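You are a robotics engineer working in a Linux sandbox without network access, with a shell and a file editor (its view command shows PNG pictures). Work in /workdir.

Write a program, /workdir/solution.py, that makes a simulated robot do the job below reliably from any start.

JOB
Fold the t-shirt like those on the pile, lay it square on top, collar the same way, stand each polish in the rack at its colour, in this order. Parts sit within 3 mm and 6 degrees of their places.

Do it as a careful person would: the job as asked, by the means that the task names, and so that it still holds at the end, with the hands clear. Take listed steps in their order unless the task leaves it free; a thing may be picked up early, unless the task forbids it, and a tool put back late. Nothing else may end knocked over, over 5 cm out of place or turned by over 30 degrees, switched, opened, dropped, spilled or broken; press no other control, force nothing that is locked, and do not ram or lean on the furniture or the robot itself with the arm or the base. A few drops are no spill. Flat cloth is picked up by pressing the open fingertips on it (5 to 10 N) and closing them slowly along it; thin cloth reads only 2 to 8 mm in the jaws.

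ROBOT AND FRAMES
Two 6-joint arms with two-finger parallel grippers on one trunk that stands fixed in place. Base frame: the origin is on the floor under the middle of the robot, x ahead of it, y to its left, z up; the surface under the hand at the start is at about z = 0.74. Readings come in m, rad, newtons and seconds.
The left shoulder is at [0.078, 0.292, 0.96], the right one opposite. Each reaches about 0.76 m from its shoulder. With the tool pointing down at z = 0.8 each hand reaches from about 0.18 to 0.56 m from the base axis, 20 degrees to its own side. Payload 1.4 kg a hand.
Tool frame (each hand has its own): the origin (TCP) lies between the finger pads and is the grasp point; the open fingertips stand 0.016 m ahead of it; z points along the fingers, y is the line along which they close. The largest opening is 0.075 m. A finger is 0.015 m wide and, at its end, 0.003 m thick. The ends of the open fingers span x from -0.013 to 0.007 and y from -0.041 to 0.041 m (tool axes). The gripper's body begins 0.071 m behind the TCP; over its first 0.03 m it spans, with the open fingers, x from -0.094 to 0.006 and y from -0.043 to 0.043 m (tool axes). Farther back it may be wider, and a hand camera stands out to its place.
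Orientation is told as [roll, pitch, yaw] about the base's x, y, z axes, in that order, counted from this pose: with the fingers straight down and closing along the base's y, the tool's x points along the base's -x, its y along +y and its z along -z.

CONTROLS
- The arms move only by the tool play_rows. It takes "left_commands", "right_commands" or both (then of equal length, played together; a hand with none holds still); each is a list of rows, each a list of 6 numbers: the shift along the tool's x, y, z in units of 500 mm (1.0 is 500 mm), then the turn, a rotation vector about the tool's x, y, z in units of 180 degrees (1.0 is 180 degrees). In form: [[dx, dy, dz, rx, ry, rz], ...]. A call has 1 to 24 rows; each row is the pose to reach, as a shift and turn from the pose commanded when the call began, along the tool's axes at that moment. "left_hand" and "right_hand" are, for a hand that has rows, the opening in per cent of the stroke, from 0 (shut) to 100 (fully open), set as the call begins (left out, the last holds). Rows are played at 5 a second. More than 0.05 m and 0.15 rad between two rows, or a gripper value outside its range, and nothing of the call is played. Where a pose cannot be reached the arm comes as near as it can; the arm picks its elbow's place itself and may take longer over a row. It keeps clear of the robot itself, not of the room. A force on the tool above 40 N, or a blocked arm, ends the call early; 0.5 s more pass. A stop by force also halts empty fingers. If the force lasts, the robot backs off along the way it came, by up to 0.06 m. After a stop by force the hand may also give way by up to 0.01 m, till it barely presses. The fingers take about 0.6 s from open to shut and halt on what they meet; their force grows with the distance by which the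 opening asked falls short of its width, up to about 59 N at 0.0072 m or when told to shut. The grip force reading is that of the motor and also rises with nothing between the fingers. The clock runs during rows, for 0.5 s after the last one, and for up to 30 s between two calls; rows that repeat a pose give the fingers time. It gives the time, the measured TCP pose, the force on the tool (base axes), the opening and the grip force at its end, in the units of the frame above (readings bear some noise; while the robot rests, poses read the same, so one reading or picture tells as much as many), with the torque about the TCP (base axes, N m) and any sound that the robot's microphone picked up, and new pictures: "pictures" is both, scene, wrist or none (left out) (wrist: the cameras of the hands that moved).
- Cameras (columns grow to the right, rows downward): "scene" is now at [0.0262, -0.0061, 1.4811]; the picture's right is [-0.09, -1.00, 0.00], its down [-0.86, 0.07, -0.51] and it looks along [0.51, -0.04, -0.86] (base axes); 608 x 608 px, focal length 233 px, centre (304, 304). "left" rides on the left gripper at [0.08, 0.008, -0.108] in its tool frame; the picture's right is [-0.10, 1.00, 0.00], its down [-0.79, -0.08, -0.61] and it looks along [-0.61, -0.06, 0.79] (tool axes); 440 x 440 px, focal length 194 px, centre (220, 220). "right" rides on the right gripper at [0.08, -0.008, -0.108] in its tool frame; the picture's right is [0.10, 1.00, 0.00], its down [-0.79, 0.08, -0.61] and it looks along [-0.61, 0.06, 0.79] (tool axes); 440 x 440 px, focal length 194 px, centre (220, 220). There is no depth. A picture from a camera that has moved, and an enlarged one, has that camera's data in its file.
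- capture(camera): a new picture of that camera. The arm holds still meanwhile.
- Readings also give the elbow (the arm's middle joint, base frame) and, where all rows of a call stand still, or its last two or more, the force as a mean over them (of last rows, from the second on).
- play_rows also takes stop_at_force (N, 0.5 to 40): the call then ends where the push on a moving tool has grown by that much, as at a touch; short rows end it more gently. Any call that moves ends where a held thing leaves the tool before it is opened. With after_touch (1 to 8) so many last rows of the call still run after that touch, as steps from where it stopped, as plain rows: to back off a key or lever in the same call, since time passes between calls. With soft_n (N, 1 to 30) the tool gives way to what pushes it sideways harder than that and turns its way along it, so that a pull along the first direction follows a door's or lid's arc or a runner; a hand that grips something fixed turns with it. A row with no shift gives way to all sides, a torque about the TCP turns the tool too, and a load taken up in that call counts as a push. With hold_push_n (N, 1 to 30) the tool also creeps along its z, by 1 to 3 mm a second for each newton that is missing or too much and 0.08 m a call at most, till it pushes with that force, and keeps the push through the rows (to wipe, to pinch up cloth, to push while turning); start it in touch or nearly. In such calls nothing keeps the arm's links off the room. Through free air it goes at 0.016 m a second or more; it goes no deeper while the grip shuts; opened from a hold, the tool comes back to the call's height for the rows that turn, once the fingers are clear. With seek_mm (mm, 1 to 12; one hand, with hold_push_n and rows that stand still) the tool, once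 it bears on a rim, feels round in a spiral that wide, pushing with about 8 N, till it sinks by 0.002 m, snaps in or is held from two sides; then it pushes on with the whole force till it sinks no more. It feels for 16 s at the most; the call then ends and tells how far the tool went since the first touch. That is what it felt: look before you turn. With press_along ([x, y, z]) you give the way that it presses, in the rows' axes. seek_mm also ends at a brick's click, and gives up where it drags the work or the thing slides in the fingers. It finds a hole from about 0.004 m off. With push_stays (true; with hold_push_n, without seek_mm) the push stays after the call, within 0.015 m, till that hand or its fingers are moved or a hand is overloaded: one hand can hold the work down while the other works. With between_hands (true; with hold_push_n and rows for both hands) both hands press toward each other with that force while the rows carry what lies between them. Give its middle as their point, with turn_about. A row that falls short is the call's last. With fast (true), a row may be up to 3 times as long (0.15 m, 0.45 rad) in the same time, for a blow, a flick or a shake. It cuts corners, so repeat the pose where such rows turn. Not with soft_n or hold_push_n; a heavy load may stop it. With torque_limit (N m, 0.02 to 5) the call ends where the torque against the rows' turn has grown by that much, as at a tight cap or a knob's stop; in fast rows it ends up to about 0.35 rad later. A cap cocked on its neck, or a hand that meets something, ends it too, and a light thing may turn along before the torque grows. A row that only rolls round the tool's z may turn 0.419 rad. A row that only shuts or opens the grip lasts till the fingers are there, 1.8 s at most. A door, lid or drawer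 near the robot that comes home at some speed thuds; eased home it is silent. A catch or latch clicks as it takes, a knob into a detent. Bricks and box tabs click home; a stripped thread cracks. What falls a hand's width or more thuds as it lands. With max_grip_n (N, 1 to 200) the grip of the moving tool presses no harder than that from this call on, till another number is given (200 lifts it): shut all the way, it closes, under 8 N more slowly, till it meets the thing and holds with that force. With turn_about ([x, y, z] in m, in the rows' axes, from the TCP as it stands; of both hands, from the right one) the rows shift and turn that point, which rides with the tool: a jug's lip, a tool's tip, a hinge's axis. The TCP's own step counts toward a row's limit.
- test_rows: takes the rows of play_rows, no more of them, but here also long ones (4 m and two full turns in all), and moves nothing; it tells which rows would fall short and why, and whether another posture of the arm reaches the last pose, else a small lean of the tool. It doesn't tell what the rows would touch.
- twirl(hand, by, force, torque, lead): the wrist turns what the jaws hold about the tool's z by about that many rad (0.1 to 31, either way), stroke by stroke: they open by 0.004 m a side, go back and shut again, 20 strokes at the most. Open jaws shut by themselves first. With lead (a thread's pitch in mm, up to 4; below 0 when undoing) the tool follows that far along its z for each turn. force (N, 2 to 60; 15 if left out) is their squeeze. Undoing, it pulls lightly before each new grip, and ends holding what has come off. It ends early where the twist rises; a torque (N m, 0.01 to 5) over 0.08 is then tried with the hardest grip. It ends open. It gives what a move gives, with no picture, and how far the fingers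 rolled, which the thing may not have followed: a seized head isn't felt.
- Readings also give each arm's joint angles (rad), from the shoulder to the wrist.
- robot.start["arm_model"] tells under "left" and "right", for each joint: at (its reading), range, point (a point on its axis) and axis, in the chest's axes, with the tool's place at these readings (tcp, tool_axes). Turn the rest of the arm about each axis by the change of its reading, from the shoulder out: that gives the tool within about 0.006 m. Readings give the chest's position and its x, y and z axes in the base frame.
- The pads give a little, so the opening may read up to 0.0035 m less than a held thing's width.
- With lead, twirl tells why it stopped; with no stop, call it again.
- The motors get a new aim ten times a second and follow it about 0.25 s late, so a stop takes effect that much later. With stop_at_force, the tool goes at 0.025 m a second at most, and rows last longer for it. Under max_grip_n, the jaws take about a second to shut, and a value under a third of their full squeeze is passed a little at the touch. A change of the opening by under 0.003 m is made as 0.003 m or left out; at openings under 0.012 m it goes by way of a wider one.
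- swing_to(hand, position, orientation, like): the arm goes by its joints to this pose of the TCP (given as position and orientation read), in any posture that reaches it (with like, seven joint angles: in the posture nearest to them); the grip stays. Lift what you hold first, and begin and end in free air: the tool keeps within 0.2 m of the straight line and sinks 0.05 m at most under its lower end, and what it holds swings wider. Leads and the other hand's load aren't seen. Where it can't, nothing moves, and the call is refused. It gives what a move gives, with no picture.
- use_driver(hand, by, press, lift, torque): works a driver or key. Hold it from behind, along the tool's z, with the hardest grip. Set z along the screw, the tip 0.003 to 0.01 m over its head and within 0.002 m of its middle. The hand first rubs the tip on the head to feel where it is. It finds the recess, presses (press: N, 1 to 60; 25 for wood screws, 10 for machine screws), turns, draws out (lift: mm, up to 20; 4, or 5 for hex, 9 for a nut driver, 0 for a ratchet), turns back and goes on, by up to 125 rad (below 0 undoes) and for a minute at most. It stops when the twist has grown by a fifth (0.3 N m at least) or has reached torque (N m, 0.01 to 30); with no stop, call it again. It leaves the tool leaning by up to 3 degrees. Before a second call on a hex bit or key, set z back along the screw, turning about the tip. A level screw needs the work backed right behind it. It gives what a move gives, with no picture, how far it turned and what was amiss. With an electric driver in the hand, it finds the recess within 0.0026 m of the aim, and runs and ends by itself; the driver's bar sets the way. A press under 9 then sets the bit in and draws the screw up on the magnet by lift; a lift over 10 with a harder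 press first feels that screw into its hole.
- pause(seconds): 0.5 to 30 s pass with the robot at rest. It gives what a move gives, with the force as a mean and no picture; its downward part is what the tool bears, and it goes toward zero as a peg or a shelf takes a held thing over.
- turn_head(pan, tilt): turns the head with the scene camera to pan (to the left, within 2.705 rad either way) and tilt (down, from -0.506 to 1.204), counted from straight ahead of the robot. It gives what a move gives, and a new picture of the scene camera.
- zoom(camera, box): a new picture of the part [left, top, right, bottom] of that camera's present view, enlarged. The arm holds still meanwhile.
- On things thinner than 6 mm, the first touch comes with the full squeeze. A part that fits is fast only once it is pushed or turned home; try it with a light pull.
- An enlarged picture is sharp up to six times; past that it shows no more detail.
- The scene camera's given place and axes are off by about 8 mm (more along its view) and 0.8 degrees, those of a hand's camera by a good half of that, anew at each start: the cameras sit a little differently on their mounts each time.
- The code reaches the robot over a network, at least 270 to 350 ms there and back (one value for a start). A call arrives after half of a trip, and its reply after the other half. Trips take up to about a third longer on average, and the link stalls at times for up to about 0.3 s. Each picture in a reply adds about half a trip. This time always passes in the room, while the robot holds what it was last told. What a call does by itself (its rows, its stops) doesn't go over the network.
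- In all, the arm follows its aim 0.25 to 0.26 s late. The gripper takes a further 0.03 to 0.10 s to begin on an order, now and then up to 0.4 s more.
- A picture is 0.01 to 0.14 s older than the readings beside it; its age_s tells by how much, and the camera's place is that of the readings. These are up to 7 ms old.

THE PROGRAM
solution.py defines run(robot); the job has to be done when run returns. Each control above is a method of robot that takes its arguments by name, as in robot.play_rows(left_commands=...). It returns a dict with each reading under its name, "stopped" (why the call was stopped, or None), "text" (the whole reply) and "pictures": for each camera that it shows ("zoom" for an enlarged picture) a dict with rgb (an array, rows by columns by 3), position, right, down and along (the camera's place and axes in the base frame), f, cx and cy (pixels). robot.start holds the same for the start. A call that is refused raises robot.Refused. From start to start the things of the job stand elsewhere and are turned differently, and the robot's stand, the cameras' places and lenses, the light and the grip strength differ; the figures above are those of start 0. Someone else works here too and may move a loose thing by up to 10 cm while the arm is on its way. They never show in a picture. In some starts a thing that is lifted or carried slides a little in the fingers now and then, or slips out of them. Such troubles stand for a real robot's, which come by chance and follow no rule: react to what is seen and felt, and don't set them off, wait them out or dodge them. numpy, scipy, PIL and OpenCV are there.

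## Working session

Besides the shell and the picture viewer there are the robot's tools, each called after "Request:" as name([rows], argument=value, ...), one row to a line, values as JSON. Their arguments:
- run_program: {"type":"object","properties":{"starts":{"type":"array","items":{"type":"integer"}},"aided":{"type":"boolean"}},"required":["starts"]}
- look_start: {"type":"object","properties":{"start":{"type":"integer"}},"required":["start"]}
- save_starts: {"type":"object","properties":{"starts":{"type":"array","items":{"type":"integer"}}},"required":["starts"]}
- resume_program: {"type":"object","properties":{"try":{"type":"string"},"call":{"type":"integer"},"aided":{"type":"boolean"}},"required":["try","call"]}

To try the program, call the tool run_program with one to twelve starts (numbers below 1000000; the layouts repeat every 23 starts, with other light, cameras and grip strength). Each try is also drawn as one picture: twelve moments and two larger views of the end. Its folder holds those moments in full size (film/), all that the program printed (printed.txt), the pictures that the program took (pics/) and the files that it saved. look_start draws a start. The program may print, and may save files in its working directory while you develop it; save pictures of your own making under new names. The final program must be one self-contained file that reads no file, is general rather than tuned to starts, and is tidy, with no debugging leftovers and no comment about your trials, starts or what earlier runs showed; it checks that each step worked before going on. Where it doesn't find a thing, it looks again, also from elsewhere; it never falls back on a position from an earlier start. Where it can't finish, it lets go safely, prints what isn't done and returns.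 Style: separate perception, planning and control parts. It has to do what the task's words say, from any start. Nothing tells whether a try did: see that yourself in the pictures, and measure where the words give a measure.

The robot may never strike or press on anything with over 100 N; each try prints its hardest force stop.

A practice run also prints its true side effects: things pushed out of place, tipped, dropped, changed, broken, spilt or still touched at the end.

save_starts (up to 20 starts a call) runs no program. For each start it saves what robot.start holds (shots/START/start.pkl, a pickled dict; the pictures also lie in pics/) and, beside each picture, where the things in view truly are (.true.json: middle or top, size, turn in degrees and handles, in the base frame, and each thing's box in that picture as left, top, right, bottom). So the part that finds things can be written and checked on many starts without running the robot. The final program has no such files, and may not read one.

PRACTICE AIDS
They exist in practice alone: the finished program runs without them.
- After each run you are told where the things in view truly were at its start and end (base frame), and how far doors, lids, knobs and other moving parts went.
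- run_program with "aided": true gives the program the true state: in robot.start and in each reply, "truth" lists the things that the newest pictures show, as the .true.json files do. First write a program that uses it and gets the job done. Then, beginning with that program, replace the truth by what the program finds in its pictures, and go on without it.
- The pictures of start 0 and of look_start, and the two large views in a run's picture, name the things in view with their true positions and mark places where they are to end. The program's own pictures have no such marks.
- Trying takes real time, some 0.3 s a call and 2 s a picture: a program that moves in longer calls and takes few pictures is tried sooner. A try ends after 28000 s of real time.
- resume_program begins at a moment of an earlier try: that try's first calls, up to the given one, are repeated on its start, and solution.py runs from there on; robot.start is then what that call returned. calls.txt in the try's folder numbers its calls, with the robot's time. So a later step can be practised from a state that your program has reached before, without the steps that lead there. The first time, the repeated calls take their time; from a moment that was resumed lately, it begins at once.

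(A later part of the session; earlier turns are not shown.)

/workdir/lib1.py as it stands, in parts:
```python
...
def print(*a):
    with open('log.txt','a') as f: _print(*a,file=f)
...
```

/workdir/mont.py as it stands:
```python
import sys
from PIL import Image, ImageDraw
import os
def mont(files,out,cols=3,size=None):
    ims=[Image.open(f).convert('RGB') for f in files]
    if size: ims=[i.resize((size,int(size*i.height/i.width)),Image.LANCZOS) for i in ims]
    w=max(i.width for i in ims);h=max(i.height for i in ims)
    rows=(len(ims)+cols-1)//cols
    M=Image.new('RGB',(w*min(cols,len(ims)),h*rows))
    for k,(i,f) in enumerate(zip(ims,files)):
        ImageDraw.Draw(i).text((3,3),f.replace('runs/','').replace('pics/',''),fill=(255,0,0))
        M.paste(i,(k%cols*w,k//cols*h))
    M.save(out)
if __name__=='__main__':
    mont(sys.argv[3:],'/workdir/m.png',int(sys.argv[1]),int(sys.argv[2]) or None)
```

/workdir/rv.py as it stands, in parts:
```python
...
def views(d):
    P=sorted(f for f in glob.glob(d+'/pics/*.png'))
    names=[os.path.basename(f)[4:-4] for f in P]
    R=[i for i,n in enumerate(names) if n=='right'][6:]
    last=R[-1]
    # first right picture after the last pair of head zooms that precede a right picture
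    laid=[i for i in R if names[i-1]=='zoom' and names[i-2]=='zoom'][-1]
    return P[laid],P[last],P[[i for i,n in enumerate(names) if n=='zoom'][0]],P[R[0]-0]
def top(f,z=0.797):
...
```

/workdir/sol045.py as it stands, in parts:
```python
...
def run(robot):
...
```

View /workdir/runs/045_start5017/film.png

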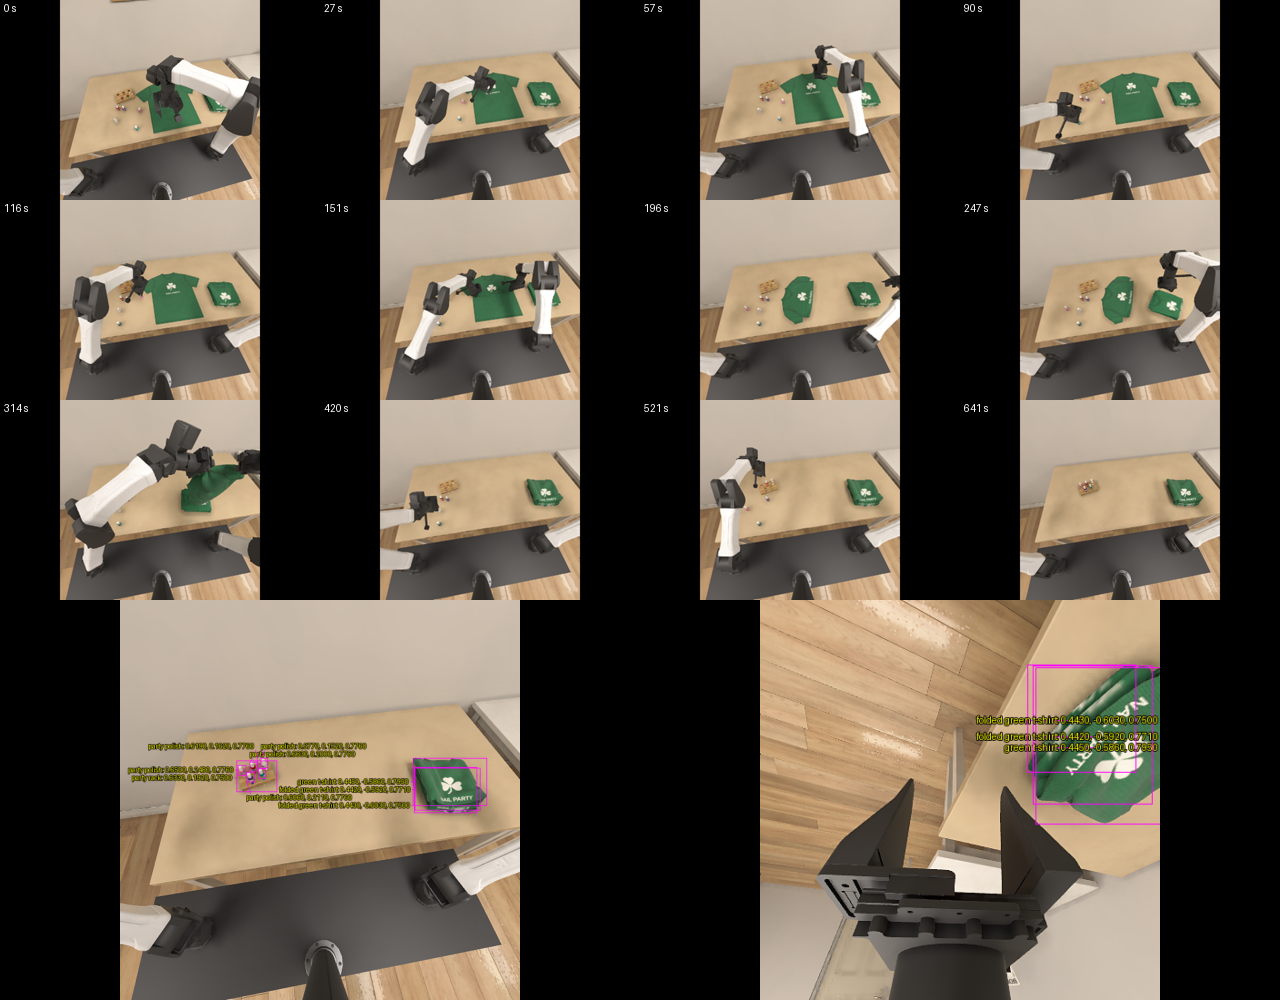

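View /workdir/runs/045_start5019/film.png

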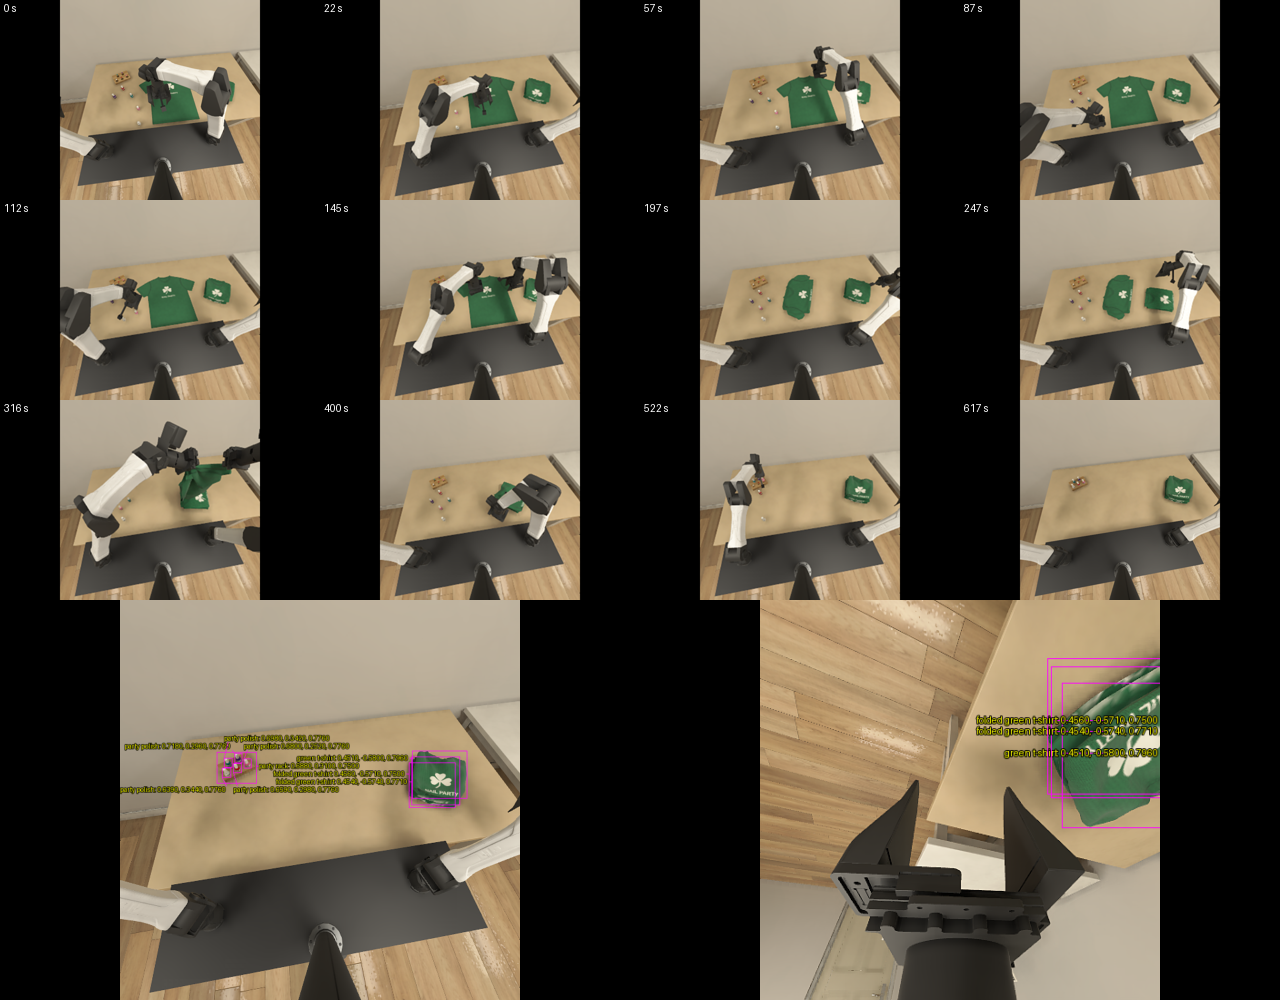

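```bash
cd /workdir; python3 rv.py laid '045_*'; cp m.png m0.png; python3 - <<'E'
import rv,glob
fs=[]
for s in (5017,5019,5013,5012):
    laid,last,_,_=rv.views(f'runs/045_start{s}')
    fs+=[laid,last]
print(' '.join(fs))
import subprocess
subprocess.run(['python3','mont.py','4','440']+fs)
E
```

```text
runs/045_start5017/pics/159_right.png runs/045_start5017/pics/208_right.png runs/045_start5019/pics/161_right.png runs/045_start5019/pics/215_right.png runs/045_start5013/pics/142_right.png runs/045_start5013/pics/202_right.png runs/045_start5012/pics/156_right.png runs/045_start5012/pics/192_right.png
```

View /workdir/m0.png

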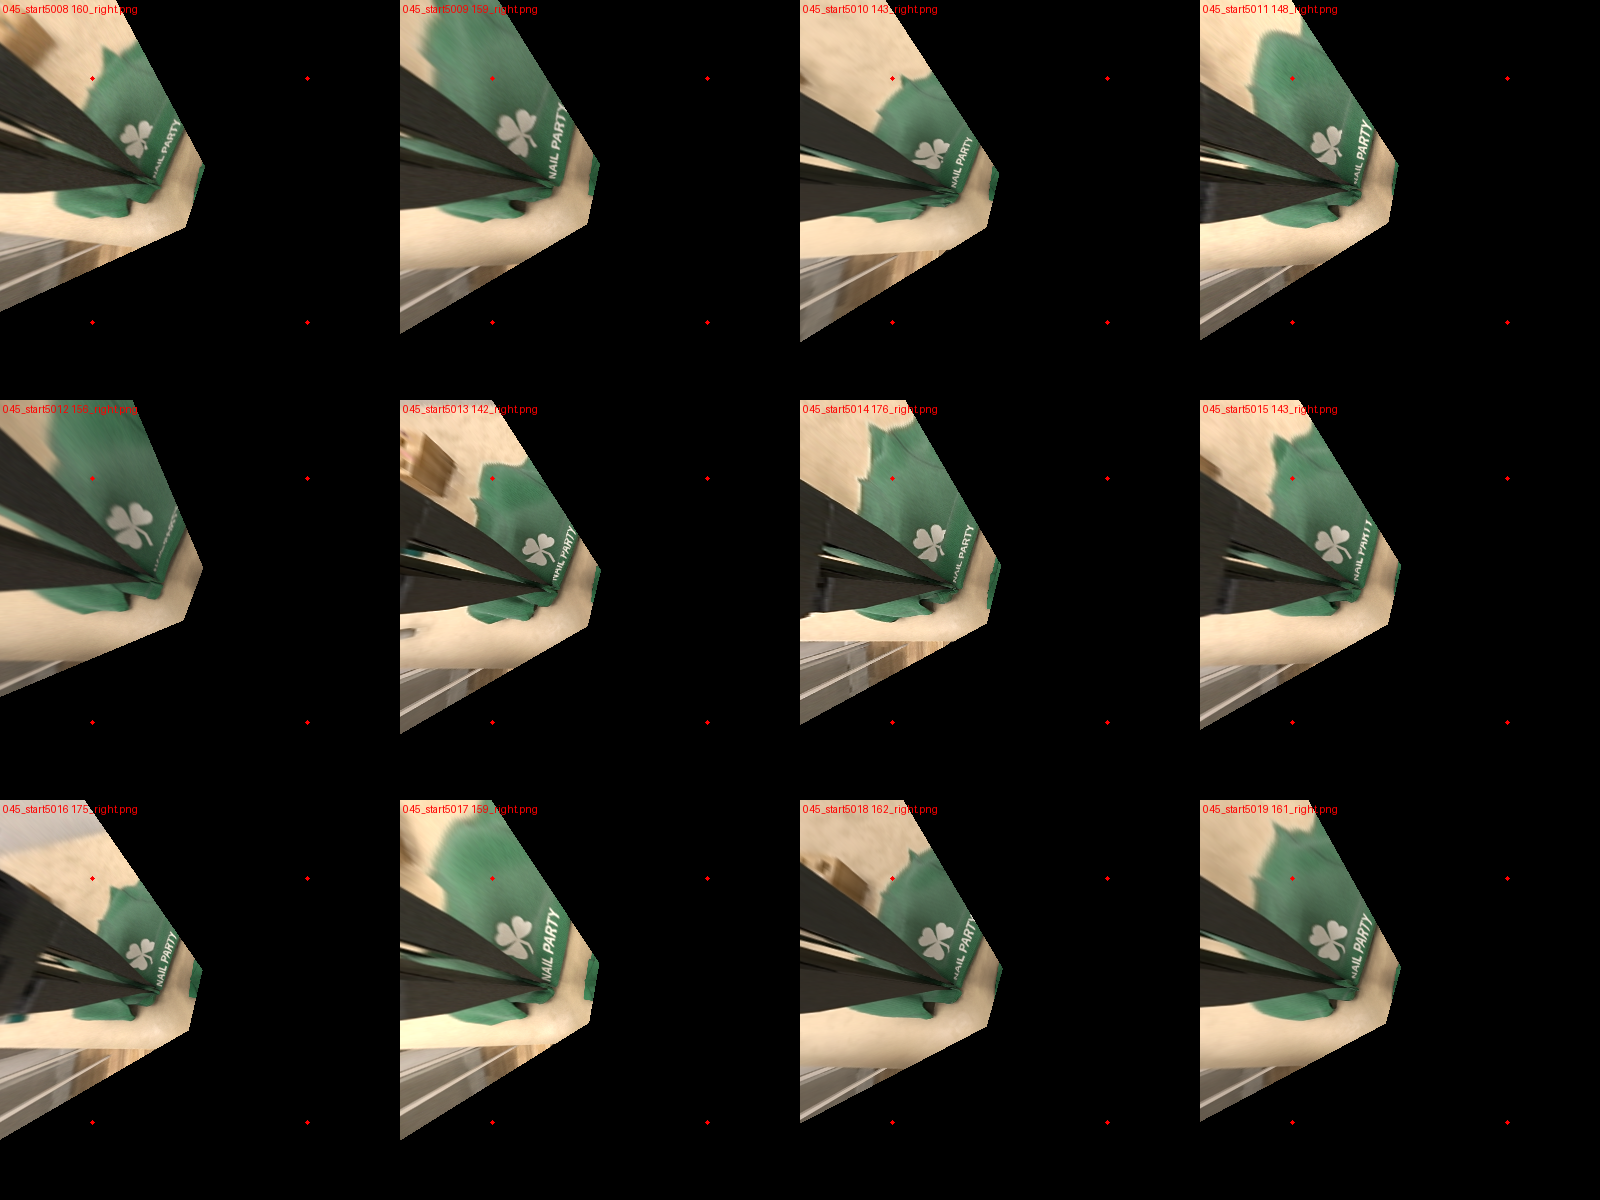

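View /workdir/m.png

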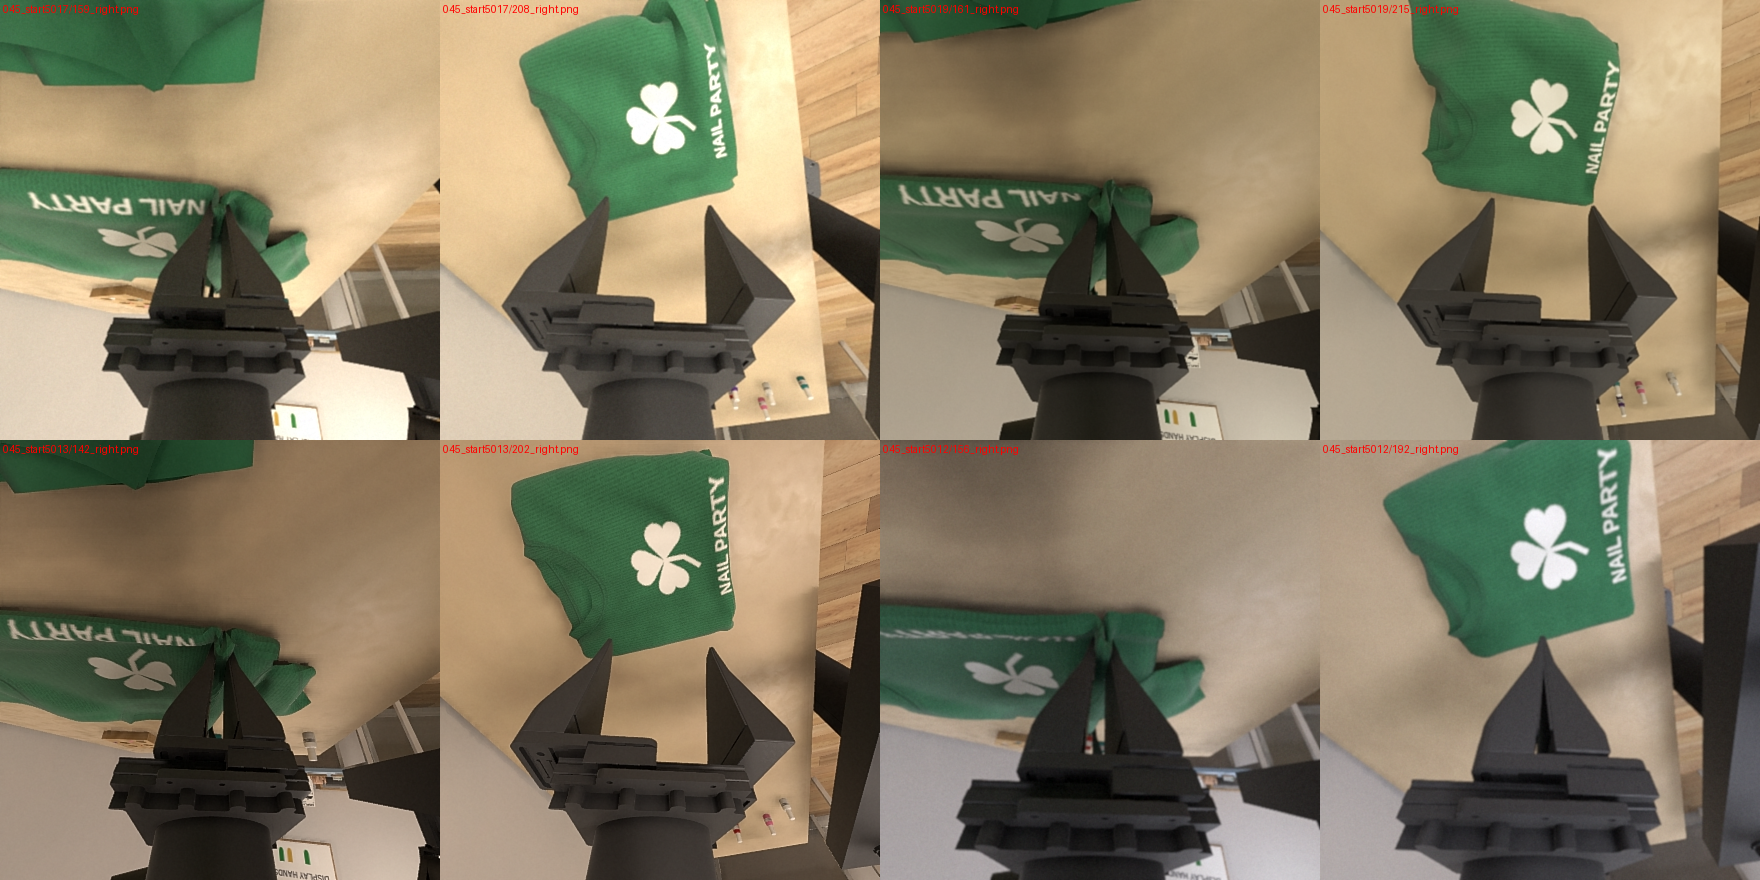

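```bash
cd /workdir; sed -i "s/^    return P\[laid\]/    laid=R[R.index(laid)+1]\n    return P[laid]/" rv.py; python3 rv.py laid '045_*'
```

```text
(no output)
```

View /workdir/m.png

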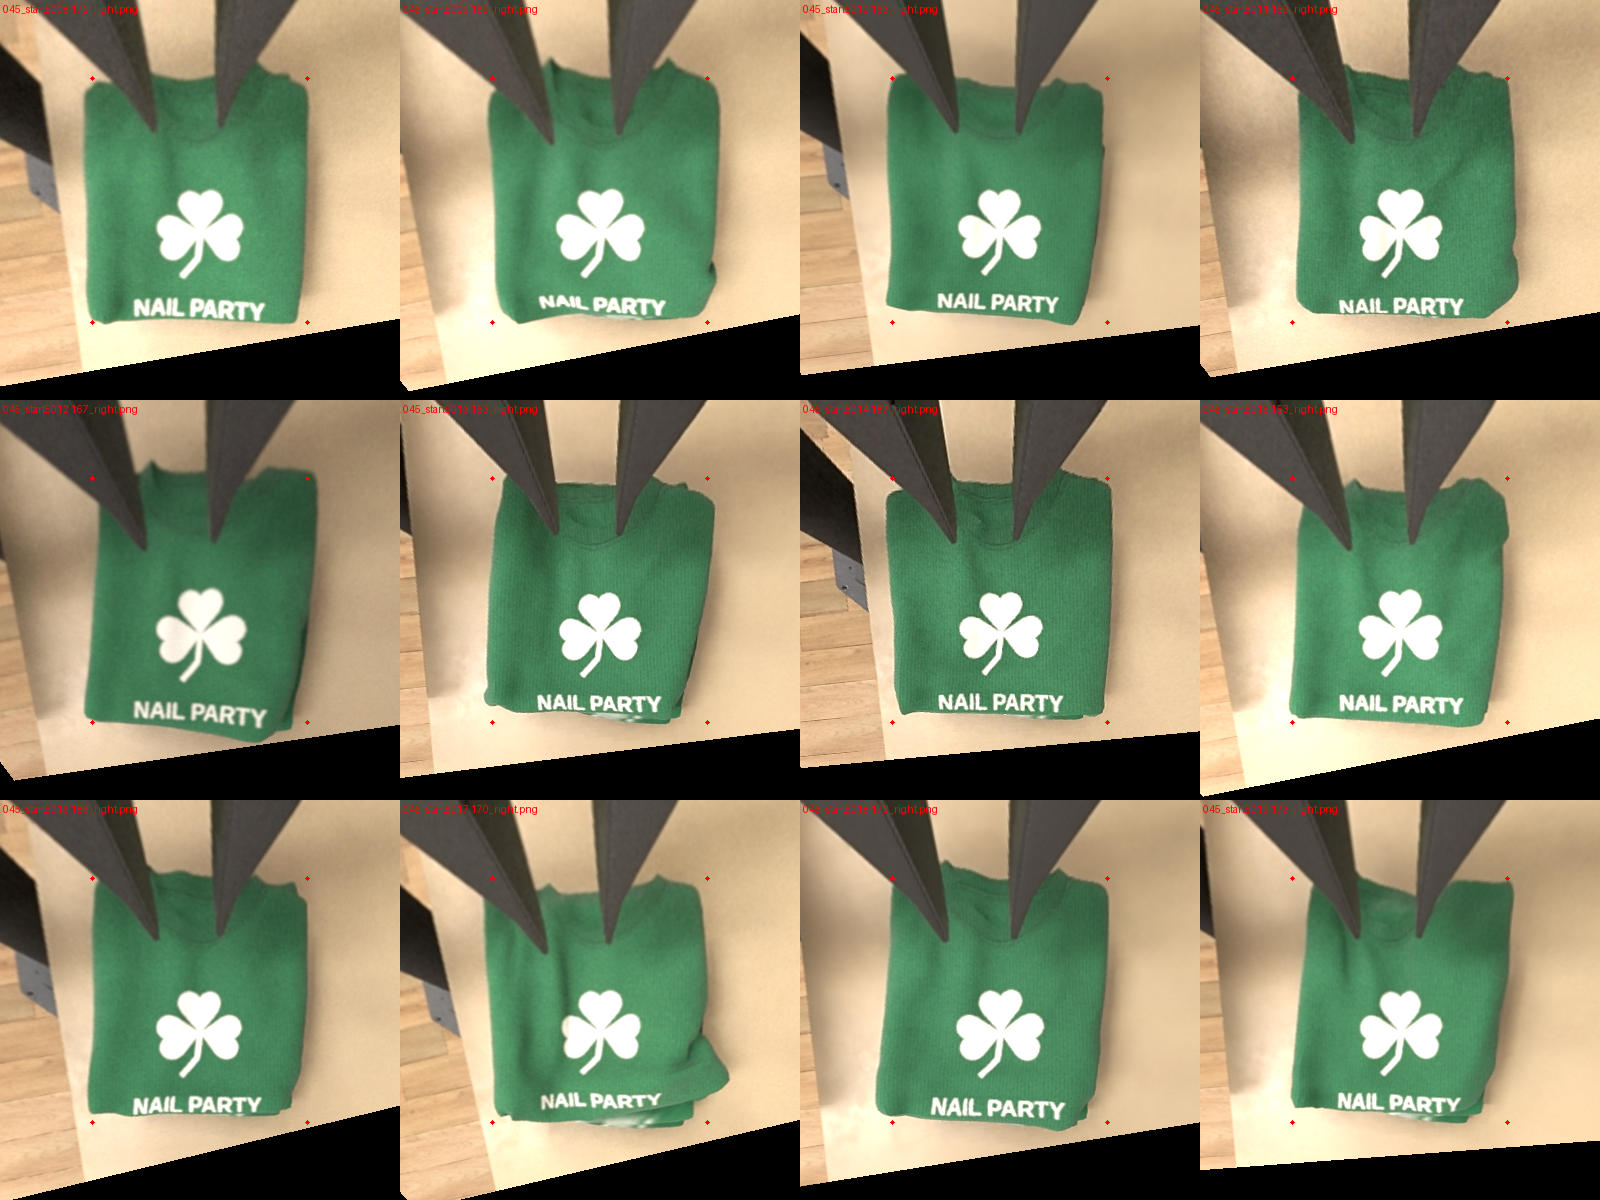

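```bash
cd /workdir; cat src/a_geometry.py
```

```text
"""Folds a t-shirt onto a pile of folded ones and stands nail polishes in their rack.

The left hand cannot reach the pile, and a neat fold takes two hands. So the pile is slid to
where both hands reach, the shirt is folded onto it, and the pile is slid back to its place.

Lengths are in metres and angles in degrees unless a name says otherwise. A pose is a pair of the
fingertips' place and the tool's axes, both in the base frame.
"""
import collections
import contextlib
import copy

import cv2
import numpy as np
from scipy import ndimage, optimize, stats
from scipy.spatial.transform import Rotation

# ======================================================================================
# Geometry
# ======================================================================================
HANDS = ("left", "right")
UP = np.array([0.0, 0.0, 1.0])
TABLE = 0.74
TOOL_DOWN = np.diag([-1.0, 1.0, -1.0])
FULL_OPENING = 0.075
TIP = 0.016                                   # fingertips ahead of the TCP
LENS = np.array([0.08, 0.0, -0.108 - TIP])    # hand camera, from the fingertips in tool axes
WAIST = {"left": np.array([0.06, 0.3, 0.96]),  # on each arm's upright axis, level with its shoulder
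         "right": np.array([0.06, -0.3, 0.96])}
SHOULDER_OUT, UPPER_ARM, FOREARM, WRIST_LINK, WRIST_ZERO = 0.02, 0.264, 0.2523, 0.074, 1.331
HAND = np.array([0.044, 0.0, 0.166 + TIP])    # from the last two axes to the fingertips
STIFFNESS = np.array([80.0, 80.0, 80.0, 10.0, 10.0, 10.0])  # of the joints, N m / rad


class Trouble(Exception):
    """A step could not be done."""


def unit(angle):
    angle = np.radians(angle)
    return np.stack([np.cos(angle), np.sin(angle)], -1)


def bearing(vector):
    vector = np.asarray(vector)
    return np.degrees(np.arctan2(vector[..., 1], vector[..., 0]))


def wrap(angle):
    return (angle + 180) % 360 - 180


def length(vector):
    return np.linalg.norm(vector, axis=-1)


def normalised(vector):
    return vector / length(vector)[..., None]


def at_height(xy, z):
    xy = np.asarray(xy, float)
    return np.concatenate([xy, np.broadcast_to(z, xy.shape[:-1])[..., None]], -1)


def turn_between(first, second):
    """The rotation vector (rad, base axes) that takes one set of axes to another."""
    return Rotation.from_matrix(second @ first.T).as_rotvec()


def turned(axes, rotation_vector):
    rotations = Rotation.from_rotvec(np.reshape(rotation_vector, (-1, 3))).as_matrix()
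    return rotations.reshape(np.shape(rotation_vector) + (3,)) @ axes


class Frame:
    """A place on the table with a direction; its coordinates run ahead and to the left."""

    def __init__(self, origin, angle):
        self.origin, self.angle = np.array(origin[:2], float), float(angle)
        self.ahead, self.left, self.row = unit(angle), unit(angle + 90), np.r_[self.origin, angle]

    def point(self, ahead, left=0.0):
        return self.origin + np.multiply.outer(ahead, self.ahead) + np.multiply.outer(left, self.left)

    def to_base(self, local):
        local = np.asarray(local, float)
        return self.point(local[..., 0], local[..., 1])

    def to_local(self, xy):
        offset = np.asarray(xy)[..., :2] - self.origin
        return np.stack([offset @ self.ahead, offset @ self.left], -1)

    def moved(self, ahead=0.0, left=0.0, turn=0.0):
        return Frame(self.point(ahead, left), self.angle + turn)

    def towards(self, other, share):
        return Frame(self.origin + share * (other.origin - self.origin),
                     self.angle + share * wrap(other.angle - self.angle))

    def near(self, other, distance, angle):
        return length(self.origin - other.origin) <= distance and abs(wrap(self.angle - other.angle)) <= angle


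def tilted(axes, tilt):
    """Axes after the fingers have swung along the level vector tilt, by as many degrees as that is long."""
    tilt = np.radians(tilt)
    return turned(axes, np.stack([tilt[..., 1], -tilt[..., 0], 0 * tilt[..., 0]], -1))


def attitude(heading, tilt=(0.0, 0.0)):
    """Tool axes: fingers down with the camera behind as seen along heading, then tilted."""
    return tilted(turned(TOOL_DOWN, np.multiply.outer(np.radians(heading), UP)), tilt)


def raised(pose, height):
    return pose[0] + height * UP, pose[1]


def backed(pose, distance):
    return pose[0] - distance * pose[1][:, 2], pose[1]


def at_plate(x, y, z):
    """Whether a hand camera would meet the plate that the robot's arms stand on."""
    return (x < 0.21) & (abs(y) < 0.49) & (z < 0.92)


def posture(waist, place, axes):
    """Swing, reach and height of the wrist, and lean, side tilt and roll of the tool (rad)."""
    x, z = axes[..., 0], axes[..., 2]
    wrist = place - axes @ HAND - waist
    out = wrist[..., :2]
    radial = at_height(out / length(out)[..., None], 0.0)
    lean = np.arctan2((z * radial).sum(-1), -z[..., 2])
    side = np.arcsin(np.clip((z * np.cross(UP, radial)).sum(-1), -1, 1))
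    unrolled = -(np.cos(lean)[..., None] * radial + np.sin(lean)[..., None] * UP)
    roll = np.arctan2(-(np.cross(unrolled, x) * z).sum(-1), (unrolled * x).sum(-1))
    return np.array([np.arctan2(out[..., 1], out[..., 0]), length(out), wrist[..., 2], lean, side, roll])


def pose_of(waist, stance):
    """The inverse of posture."""
    swing, reach, height, lean, side, roll = stance
    radial = np.array([np.cos(swing), np.sin(swing), 0.0])
    unrolled = -(np.cos(lean) * radial + np.sin(lean) * UP)
    z = np.cos(side) * (np.sin(lean) * radial - np.cos(lean) * UP) + np.sin(side) * np.cross(UP, radial)
    x = np.cos(roll) * unrolled - np.sin(roll) * np.cross(z, unrolled)
    axes = np.stack([x, np.cross(z, x), z], 1)
    return waist + height * UP + reach * radial + axes @ HAND, axes


def arm_bend(stance):
    """Span from shoulder to forearm's end, the upper arm's slant and the wrist's pitch (rad)."""
    _, reach, height, lean, _, _ = stance
    out = reach - WRIST_LINK * np.sin(lean) - SHOULDER_OUT
    up = height + WRIST_LINK * np.cos(lean)
    span = np.hypot(out, up)
    cosine = (UPPER_ARM ** 2 + span ** 2 - FOREARM ** 2) / (2 * UPPER_ARM * span)
    slant = np.arctan2(out, up) - np.arccos(np.clip(cosine, -1, 1))
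    rise = np.arctan2(up - UPPER_ARM * np.cos(slant), out - UPPER_ARM * np.sin(slant))
    return span, slant, WRIST_ZERO - lean + rise


def joint_axes(waist, pose):
    """A point and a direction for each joint's axis, from the shoulder out."""
    stance = posture(waist, *pose)
    swing, reach, height, lean, _, _ = stance
    slant = arm_bend(stance)[1]
    radial = np.array([np.cos(swing), np.sin(swing), 0.0])
    across = np.array([-radial[1], radial[0], 0.0])
    shoulder = waist + SHOULDER_OUT * radial
    elbow = shoulder + UPPER_ARM * (np.sin(slant) * radial + np.cos(slant) * UP)
    wrist = waist + height * UP + reach * radial
    link = np.sin(lean) * radial - np.cos(lean) * UP
    return (np.array([waist, shoulder, elbow, wrist - WRIST_LINK * link, wrist, wrist]),
            np.array([UP, across, across, across, np.cross(link, across), pose[1][:, 2]]))


def bent(pose, joints, turns):
    """The pose after each of the joints has turned by so much (rad)."""
    place, axes = pose
    rotations = Rotation.from_rotvec(joints[1] * turns[:, None]).as_matrix()
    for point, rotation in zip(joints[0][::-1], rotations[::-1]):
        place, axes = point + rotation @ (place - point), rotation @ axes
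    return place, axes


class Arm:
    """What an arm can reach, and how its true poses differ from those that it reads.

    error holds the six joints' offsets, a shift of the whole arm, its droop with reach, and the
    shift and turn of the camera on its mount. short is how far the fingertips stand back from
    where that puts them, which only a touch can tell.
    """
    ERROR_SPREAD = np.array([0.012] * 3 + [0.05] * 3 + [0.015, 0.015, 0.008, 0.012] + [0.003] * 3 + [0.005] * 3)
    USUAL_DROOP = 0.02

    def __init__(self, hand, error=np.zeros(16)):
        self.hand, self.error, self.short = hand, error, 0.0
        self.waist = WAIST[hand] + error[6:9]

    def offsets(self, joints):
        reach = length((joints[0][3] - joints[0][0])[:2])
        return self.error[:6] + self.error[9] * (reach - 0.35) * np.eye(6)[1]

    def true(self, reading):
        pose = reading[0] + self.error[6:9], reading[1]
        joints = joint_axes(self.waist, pose)
        return backed(bent(pose, joints, self.offsets(joints)), self.short)

    def reading(self, pose):
        pose = backed(pose, -self.short)
        joints = joint_axes(self.waist, pose)
        place, axes = bent(pose, joints, -self.offsets(joints))
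        return place - self.error[6:9], axes

    def camera_error(self, reading, lens):
        """Shift and turn from where the hand camera is said to be to where it is."""
        place, axes = backed(self.true(reading), -self.short)
        true_lens = place + axes @ (reading[1].T @ (lens - reading[0]) + self.error[10:13])
        return np.r_[true_lens - lens, turn_between(reading[1], turned(axes, axes @ self.error[13:]))]

    def bearing(self, place):
        return bearing(np.asarray(place)[..., :2] - self.waist[:2])

    def reaches(self, place, axes, span_limit=0.5):
        stance = posture(self.waist, place, axes)
        span, _, pitch = arm_bend(stance)
        lens = place + axes @ LENS
        return ((span < span_limit) & (span > 0.17) & (abs(pitch) < 1.42) & (abs(stance[4]) < 1.4)
                & (abs(stance[5]) < 2.02 - abs(self.error[5])) & (lens[..., 2] > TABLE + 0.032)
                & ~at_plate(*np.moveaxis(lens, -1, 0)))

    def nearest(self, place, axes, span_limit=0.5, level=False):
        """The reachable pose at a place that is tilted least from the axes wanted; if asked, with level jaws."""
        place, best = np.asarray(place, float), np.zeros(2)
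        if not self.reaches(place, axes, span_limit):
            for step, count in ((6.0, 20), (1.0, 12)):
                steps = step * np.arange(-count, count + 1)
                tilts = best + (np.outer(steps, unit(bearing(axes[:, 1]) + 90)) if level
                                else np.stack(np.meshgrid(steps, steps), -1).reshape(-1, 2))
                tilts = tilts[self.reaches(place, tilted(axes, tilts), span_limit)]
                if not len(tilts):
                    raise Trouble(f"the {self.hand} hand cannot reach {np.round(place, 2)}")
                best = tilts[length(tilts).argmin()]
        return place, tilted(axes, best)

    def pressing(self, pose, force, contact=None):
        """The pose to aim at so that the soft arm, held up at pose, bears with force (N) on a contact or its tips."""
        points, axes = joints = joint_axes(self.waist, pose)
        levers = (pose[0] if contact is None else contact) - points
        return bent(pose, joints, (np.cross(levers, force) * axes).sum(1) / STIFFNESS)
```

```bash
cd /workdir; cat src/b_perception.py
```

```text
# ======================================================================================
# Perception
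# ======================================================================================
PLATE = np.array([[-0.0823, -0.431], [0.159, -0.431], [0.159, 0.4332], [-0.0823, 0.4332]])  # the robot's own
PLATE_TOP = 0.8647
SHIRT_LENGTH, SHIRT_WIDTH, CLOTH_TOP = 0.5, 0.363, TABLE + 0.003
PILE_LENGTH, PILE_WIDTH, PILE_TOP = 0.244, 0.215, TABLE + 0.042
PILE_PRINT = (-0.046, 0.004)      # where the print lies on a folded shirt
LAID_TOP, LAID_PRINT = PILE_TOP + 0.022, (-0.03, 0.0)  # the same for the new shirt on the pile
CELL = 0.0015
PRINT_GRID = 0.002 * np.stack(np.mgrid[-28:29, -28:29], -1)


class Picture:
    """A picture with its camera. Colours are given relative to that of the table top."""

    def __init__(self, data, table_colour=1.0):
        self.rgb = data["rgb"].astype(np.float32) / np.float32(table_colour)
        self.position = np.array(data["position"], float)
        self.axes = np.array([data["right"], data["down"], data["along"]], float)
        self.focal, self.centre = data["f"], np.array([data["cx"], data["cy"]]) - 0.5

    def corrected(self, error):
        """The same picture with its camera shifted by error[:3] and turned by error[3:]."""
        other = copy.copy(self)
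        other.position, other.axes = self.position + error[:3], turned(self.axes.T, error[3:]).T
        return other

    def pixels(self, points):
        seen = (np.asarray(points) - self.position) @ self.axes.T
        return self.centre + self.focal * seen[..., :2] / np.maximum(seen[..., 2:], 1e-4)

    def rays(self, pixels):
        return at_height((pixels - self.centre) / self.focal, 1.0) @ self.axes

    def on_level(self, pixels, z):
        rays = self.rays(pixels)
        return (self.position + rays * (z - self.position[2]) / rays[..., 2:])[..., :2]

    def colours(self, points):
        """The colours seen at points in space; not a number outside the picture."""
        pixels = self.pixels(points).astype(np.float32)
        flat = pixels.reshape(-1, pixels.shape[-2], 2)
        colours = cv2.remap(self.rgb, flat, None, cv2.INTER_LINEAR, borderValue=(np.nan,) * 3)
        return colours.reshape(*pixels.shape[:-1], 3)


def table_colour(data):
    """The colour that the table top has in a camera's picture."""
    colours = Picture(data).colours(at_height(grid(Frame((0.53, -0.1), 0), 0.28, 0.55, 0.01), TABLE)).reshape(-1, 3)
    return np.median(colours[(colours[:, 0] > 0.95 * colours[:, 1]) & (colours[:, 0] > 90)], 0)


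def greenness(colours):
    return np.nan_to_num((colours[..., 1] - colours[..., 0]) / (colours[..., 1] + colours[..., 0] + 0.1))


def grid(frame, ahead, left, step):
    return frame.to_base(np.stack(np.mgrid[-ahead:ahead:step, -left:left:step], -1))


def robust_fit(residuals, start, scales=(10, 3, 1)):
    for scale in scales:
        start = optimize.least_squares(residuals, start, loss="cauchy", f_scale=scale, x_scale=0.01, max_nfev=25).x
    return start


def outline_points(corners, spacing, margin):
    """Points along an anticlockwise polygon, with the outward normal at each."""
    points, normals = [], []
    for first, second in zip(corners, np.roll(corners, -1, 0)):
        side = Frame(first, bearing(second - first))
        places = side.point(np.arange(margin, length(second - first) - margin, spacing))
        points.append(places)
        normals.append(np.tile(-side.left, (len(places), 1)))
    return np.concatenate(points), np.concatenate(normals)


def find_edges(picture, points, normals, z, measure, reach, least):
    """Searches along each normal for the steepest rise of measure; gives pixels and which were found."""
    offsets = np.arange(-reach, reach, 0.0005)
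    lines = at_height(points[:, None] + offsets[:, None] * normals[:, None], z)
    slopes = np.nan_to_num(ndimage.gaussian_filter1d(measure(picture.colours(lines)), 3, axis=1, order=1))
    best, rows = slopes.argmax(1), np.arange(len(points))
    found = (best > 6) & (best < len(offsets) - 7) & (slopes[rows, best] > least)
    return picture.pixels(lines[rows, best])[found], found


def head_camera_error(picture):
    """How far the head camera is from where it is said to be, judged by the robot's own plate."""
    points, normals = outline_points(PLATE, 0.006, 0.012)
    pixels, found = find_edges(picture, points, normals, PLATE_TOP, lambda c: c.mean(-1), 0.04, 0.007)
    if found.sum() < 60:
        return np.zeros(6)

    def residuals(error):
        off = picture.corrected(error).on_level(pixels, PLATE_TOP) - points[found]
        return np.r_[(off * normals[found]).sum(1) / 0.001, error[:3] / 0.008, error[3:] / 0.012]

    return robust_fit(residuals, np.zeros(6))


class Garment:
    """A patch of green cloth seen from above: its points and the middle of its print."""

    def __init__(self, points, emblem):
        self.points, self.emblem = points, emblem

    def ends(self, frame, offsets):
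        """How far ahead the cloth ends, on lines that run at these offsets to the left."""
        local = frame.to_local(self.points)
        strips = [local[abs(local[:, 1] - offset) < 0.003, 0] for offset in offsets]
        return np.array([strip.max() if len(strip) else np.nan for strip in strips])

    def edge(self, frame, offsets):
        """The straight edge ahead of a frame: how far off it is, and by how much it is turned."""
        ends = self.ends(frame, offsets)
        offsets, ends = offsets[np.isfinite(ends)], ends[np.isfinite(ends)]
        if len(ends) < 4:
            raise Trouble("an edge of the shirt is hidden")
        slope, distance = stats.siegelslopes(ends, offsets)
        return distance, -np.degrees(np.arctan(slope))


def patches(mask, least):
    """The connected parts of a mask that have at least so many cells, the largest first."""
    labels, _ = ndimage.label(mask)
    sizes = np.bincount(labels.ravel())
    return [labels == index for index in sizes.argsort()[::-1] if index and sizes[index] >= least]


def cloth_map(picture, middle, reach, z):
    """Places on a level, and which of them show cloth and which its white print."""
    places = grid(Frame(middle, 0), *reach, CELL)
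    colours = picture.colours(at_height(places, z))
    cloth = ndimage.binary_fill_holes(ndimage.binary_opening(greenness(colours) > 0.22, iterations=2))
    return places, cloth, ndimage.binary_opening(cloth & (colours[..., 0] > 0.6), iterations=2)


def find_garment(picture, middle, reach, z):
    """The largest garment within reach of a place."""
    places, cloth, white = cloth_map(picture, middle, reach, z)
    for patch in patches(cloth, 0.015 / CELL ** 2):
        return Garment(places[patch], places[(patches(patch & white, 1) + [patch])[0]].mean(0))
    raise Trouble("no garment is in sight")


def find_emblems(picture, middle, reach, z):
    """The middles of the prints within reach of a place, the nearest first."""
    places, _, white = cloth_map(picture, middle, (reach, reach), z)
    return sorted((places[patch].mean(0) for patch in patches(white, 0.0015 / CELL ** 2)),
                  key=lambda place: length(place - middle))


class Shirt:
    """The measures of the shirt as it lies flat. Its frame is at the middle of the hem."""

    def __init__(self, picture, garment):
        frame = Frame(garment.emblem, bearing(garment.emblem - garment.points.mean(0)))
        for _ in range(2):
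            hem, hem_turn = garment.edge(frame.moved(turn=180), np.arange(-0.12, 0.121, 0.01))
            body = np.arange(0.03, 0.22, 0.01) - hem
            left, left_turn = garment.edge(frame.moved(body.mean(), turn=90), body.mean() - body)
            right, right_turn = garment.edge(frame.moved(body.mean(), turn=-90), body - body.mean())
            frame = frame.moved(body.mean(), (left - right) / 2, (hem_turn + left_turn + right_turn) / 3)
        self.frame = frame.moved(-garment.edge(frame.moved(turn=180), np.arange(-0.12, 0.121, 0.01))[0])
        self.points = at_height(garment.points[::11], CLOTH_TOP)
        local = self.frame.to_local(garment.points)
        self.width, self.length = left + right, local[:, 0].max()
        self.emblem = self.frame.to_local(garment.emblem)
        self.pattern = print_pattern(picture, Frame(garment.emblem, self.frame.angle), CLOTH_TOP)


def print_pattern(picture, frame, z):
    """The red channel round a print, smoothed and scaled so that a product of two is their likeness."""
    red = np.nan_to_num(picture.colours(at_height(frame.to_base(PRINT_GRID), z))[..., 0])
    red = cv2.GaussianBlur(red, (0, 0), 1.2)[length(PRINT_GRID) < 0.052]
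    red = red - red.mean()
    return red / (length(red) + 1e-9)


def find_print(picture, pattern, place, z, angles):
    """The frame of the print that lies near a place, and how like the pattern it is (up to 1)."""
    def unlikeness(x):
        return -print_pattern(picture, Frame(place + x[:2] / 1000, x[2]), z) @ pattern

    start = min((np.array([0, 0, angle]) for angle in angles), key=unlikeness)
    fit = optimize.minimize(unlikeness, start, method="Nelder-Mead",
                            options=dict(initial_simplex=start + 4 * np.eye(4, 3), xatol=0.1, fatol=1e-4))
    return Frame(place + fit.x[:2] / 1000, fit.x[2]), -fit.fun


class PileMark:
    """The print on top of the pile, by which the pile is found again."""

    def __init__(self, pattern, z, offset):
        self.pattern, self.z, self.offset = pattern, z, np.asarray(offset)

    def find(self, picture, expected, reach, turn):
        """The pile's frame, if it is within reach and turn of the one expected."""
        angles = expected.angle + np.arange(-turn, turn + 1, 6)
        found = [find_print(picture, self.pattern, place, self.z, angles)
                 for place in find_emblems(picture, expected.to_base(self.offset), reach + 0.07, self.z)]
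        mark, likeness = max(found, key=lambda pair: pair[1], default=(None, 0.0))
        self.likeness = likeness  #DBG
        return mark.moved(*-self.offset) if likeness > 0.7 else None


class HalfFolded:
    """The shirt after its first fold. Its frame is at what will be the middle of the folded shirt."""
    TOP = TABLE + 0.008

    def __init__(self, picture, garment, shirt):
        emblem, self.likeness = find_print(picture, shirt.pattern, garment.emblem, self.TOP, np.arange(0, 360, 6))
        distance, turn = garment.edge(emblem.moved(turn=180), np.arange(-0.13, 0.131, 0.01))
        fold = emblem.moved(-distance, 0, turn)
        fold = fold.moved(0, fold.to_local(emblem.origin)[1] - shirt.emblem[1])
        self.frame, self.points = fold.moved(PILE_LENGTH / 2), at_height(garment.points[::11], CLOTH_TOP)
        self.length = np.nanmax(garment.ends(fold, np.arange(-0.1, 0.101, 0.01)))
        self.garment, self.emblem = garment, emblem

    def end_at(self, left):
        """How far ahead of the middle the cloth ends, so far to the left of it."""
        return np.nan_to_num(self.garment.ends(self.frame, [left])[0])


def lies_neatly(picture, pile, shirt):
    """Whether the shirt's print shows on the pile, smooth, square and in its place, and no cloth hangs far over."""
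    laid = PileMark(shirt.pattern, LAID_TOP, LAID_PRINT).find(picture, pile, 0.05, 30)
    if not laid:
        return False
    cloth = find_garment(picture, pile.origin, (0.25, 0.25), LAID_TOP - 0.008)
    overhang = abs(pile.to_local(cloth.points)).max(0) - (PILE_LENGTH / 2, PILE_WIDTH / 2)
    log('NEAT', (1000 * pile.to_local(laid.origin)).round(), round(laid.angle - pile.angle, 1), (1000 * overhang).round())  #DBG
    return laid.near(pile, 0.025, 8) and overhang.max() < 0.025


def pile_points(pile):
    return at_height(grid(pile, PILE_LENGTH / 2 - 0.02, PILE_WIDTH / 2 - 0.02, 0.005).reshape(-1, 2), PILE_TOP)


def has_moved(picture, points):
    """Whether the bare table shows at many of the points at which there was cloth."""
    red, green, blue = np.nan_to_num(picture.colours(points)).T
    log('BARE', np.mean((red > 0.5) & (abs(red - green) < 0.1 * red) & (abs(red - blue) < 0.15 * red)))  #DBG
    return np.mean((red > 0.5) & (abs(red - green) < 0.1 * red) & (abs(red - blue) < 0.15 * red)) > 0.025


class Target:
    """The flat shirt as a calibration target: the distance from each place to an edge of its green."""
    STEP = 0.001

    def __init__(self, picture, shirt):
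        places = grid(Frame(shirt.frame.point(shirt.length / 2), 0), 0.36, 0.36, self.STEP)
        green = greenness(picture.colours(at_height(places, CLOTH_TOP))) > 0.22
        green = patches(green, 1)[0]
        inside, outside = ndimage.distance_transform_edt(green), ndimage.distance_transform_edt(~green)
        self.corner = places[0, 0]
        self.distances = ndimage.gaussian_filter(np.where(green, 0.5 - inside, outside - 0.5), 1) * self.STEP

    def distance(self, xy):
        return ndimage.map_coordinates(self.distances, ((xy - self.corner) / self.STEP).T, order=1, mode="nearest")


def green_edge(picture):
    """Pixels where green cloth borders on something light, to a fraction of a pixel."""
    green = cv2.GaussianBlur(greenness(picture.rgb), (0, 0), 0.8) - 0.22
    dark = cv2.dilate((picture.rgb[..., 1] < 0.33).astype(np.uint8), np.ones((7, 7), np.uint8))
    light = cv2.dilate((picture.rgb[..., 0] > 0.6).astype(np.uint8), np.ones((7, 7), np.uint8))
    pixels = []
    for down, right in ((1, 0), (0, 1)):
        here, there = green[:-1, :-1], green[down:green.shape[0] - 1 + down, right:green.shape[1] - 1 + right]
        rows, columns = np.nonzero((here * there < 0) & (light > dark)[:-1, :-1])
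        share = here[rows, columns] / (here[rows, columns] - there[rows, columns])
        pixels.append(np.c_[columns + right * share, rows + down * share])
    return np.concatenate(pixels)


def calibrated(hand, views, target):
    """The arm's errors, from pairs of its reading and its camera's picture of the target."""
    edges = []
    for _, picture in views:
        pixels = green_edge(picture)
        pixels = pixels[picture.rays(pixels)[:, 2] < -0.3]
        edges.append(pixels[::max(1, len(pixels) // 250)])
    usual = Arm.USUAL_DROOP * np.eye(16)[9]

    def misses(error):
        arm, found = Arm(hand, error), []
        for (reading, picture), pixels in zip(views, edges):
            picture = picture.corrected(arm.camera_error(reading, picture.position))
            places = picture.on_level(pixels, CLOTH_TOP)
            found.append(target.distance(places) / (0.001 + 0.008 * length(places - picture.position[:2])))
        return np.concatenate(found)

    def residuals(error, scale):
        off = misses(error)
        return np.r_[0.25 * off / np.sqrt(1 + (off / scale) ** 2), (error - usual) / Arm.ERROR_SPREAD]

    error = usual
    for scale in (20, 8, 3, 1.2):
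        error = optimize.least_squares(residuals, error, args=(scale,), x_scale=Arm.ERROR_SPREAD, max_nfev=8).x
    return Arm(hand, error), np.mean(abs(misses(error)) < 1.5)
```

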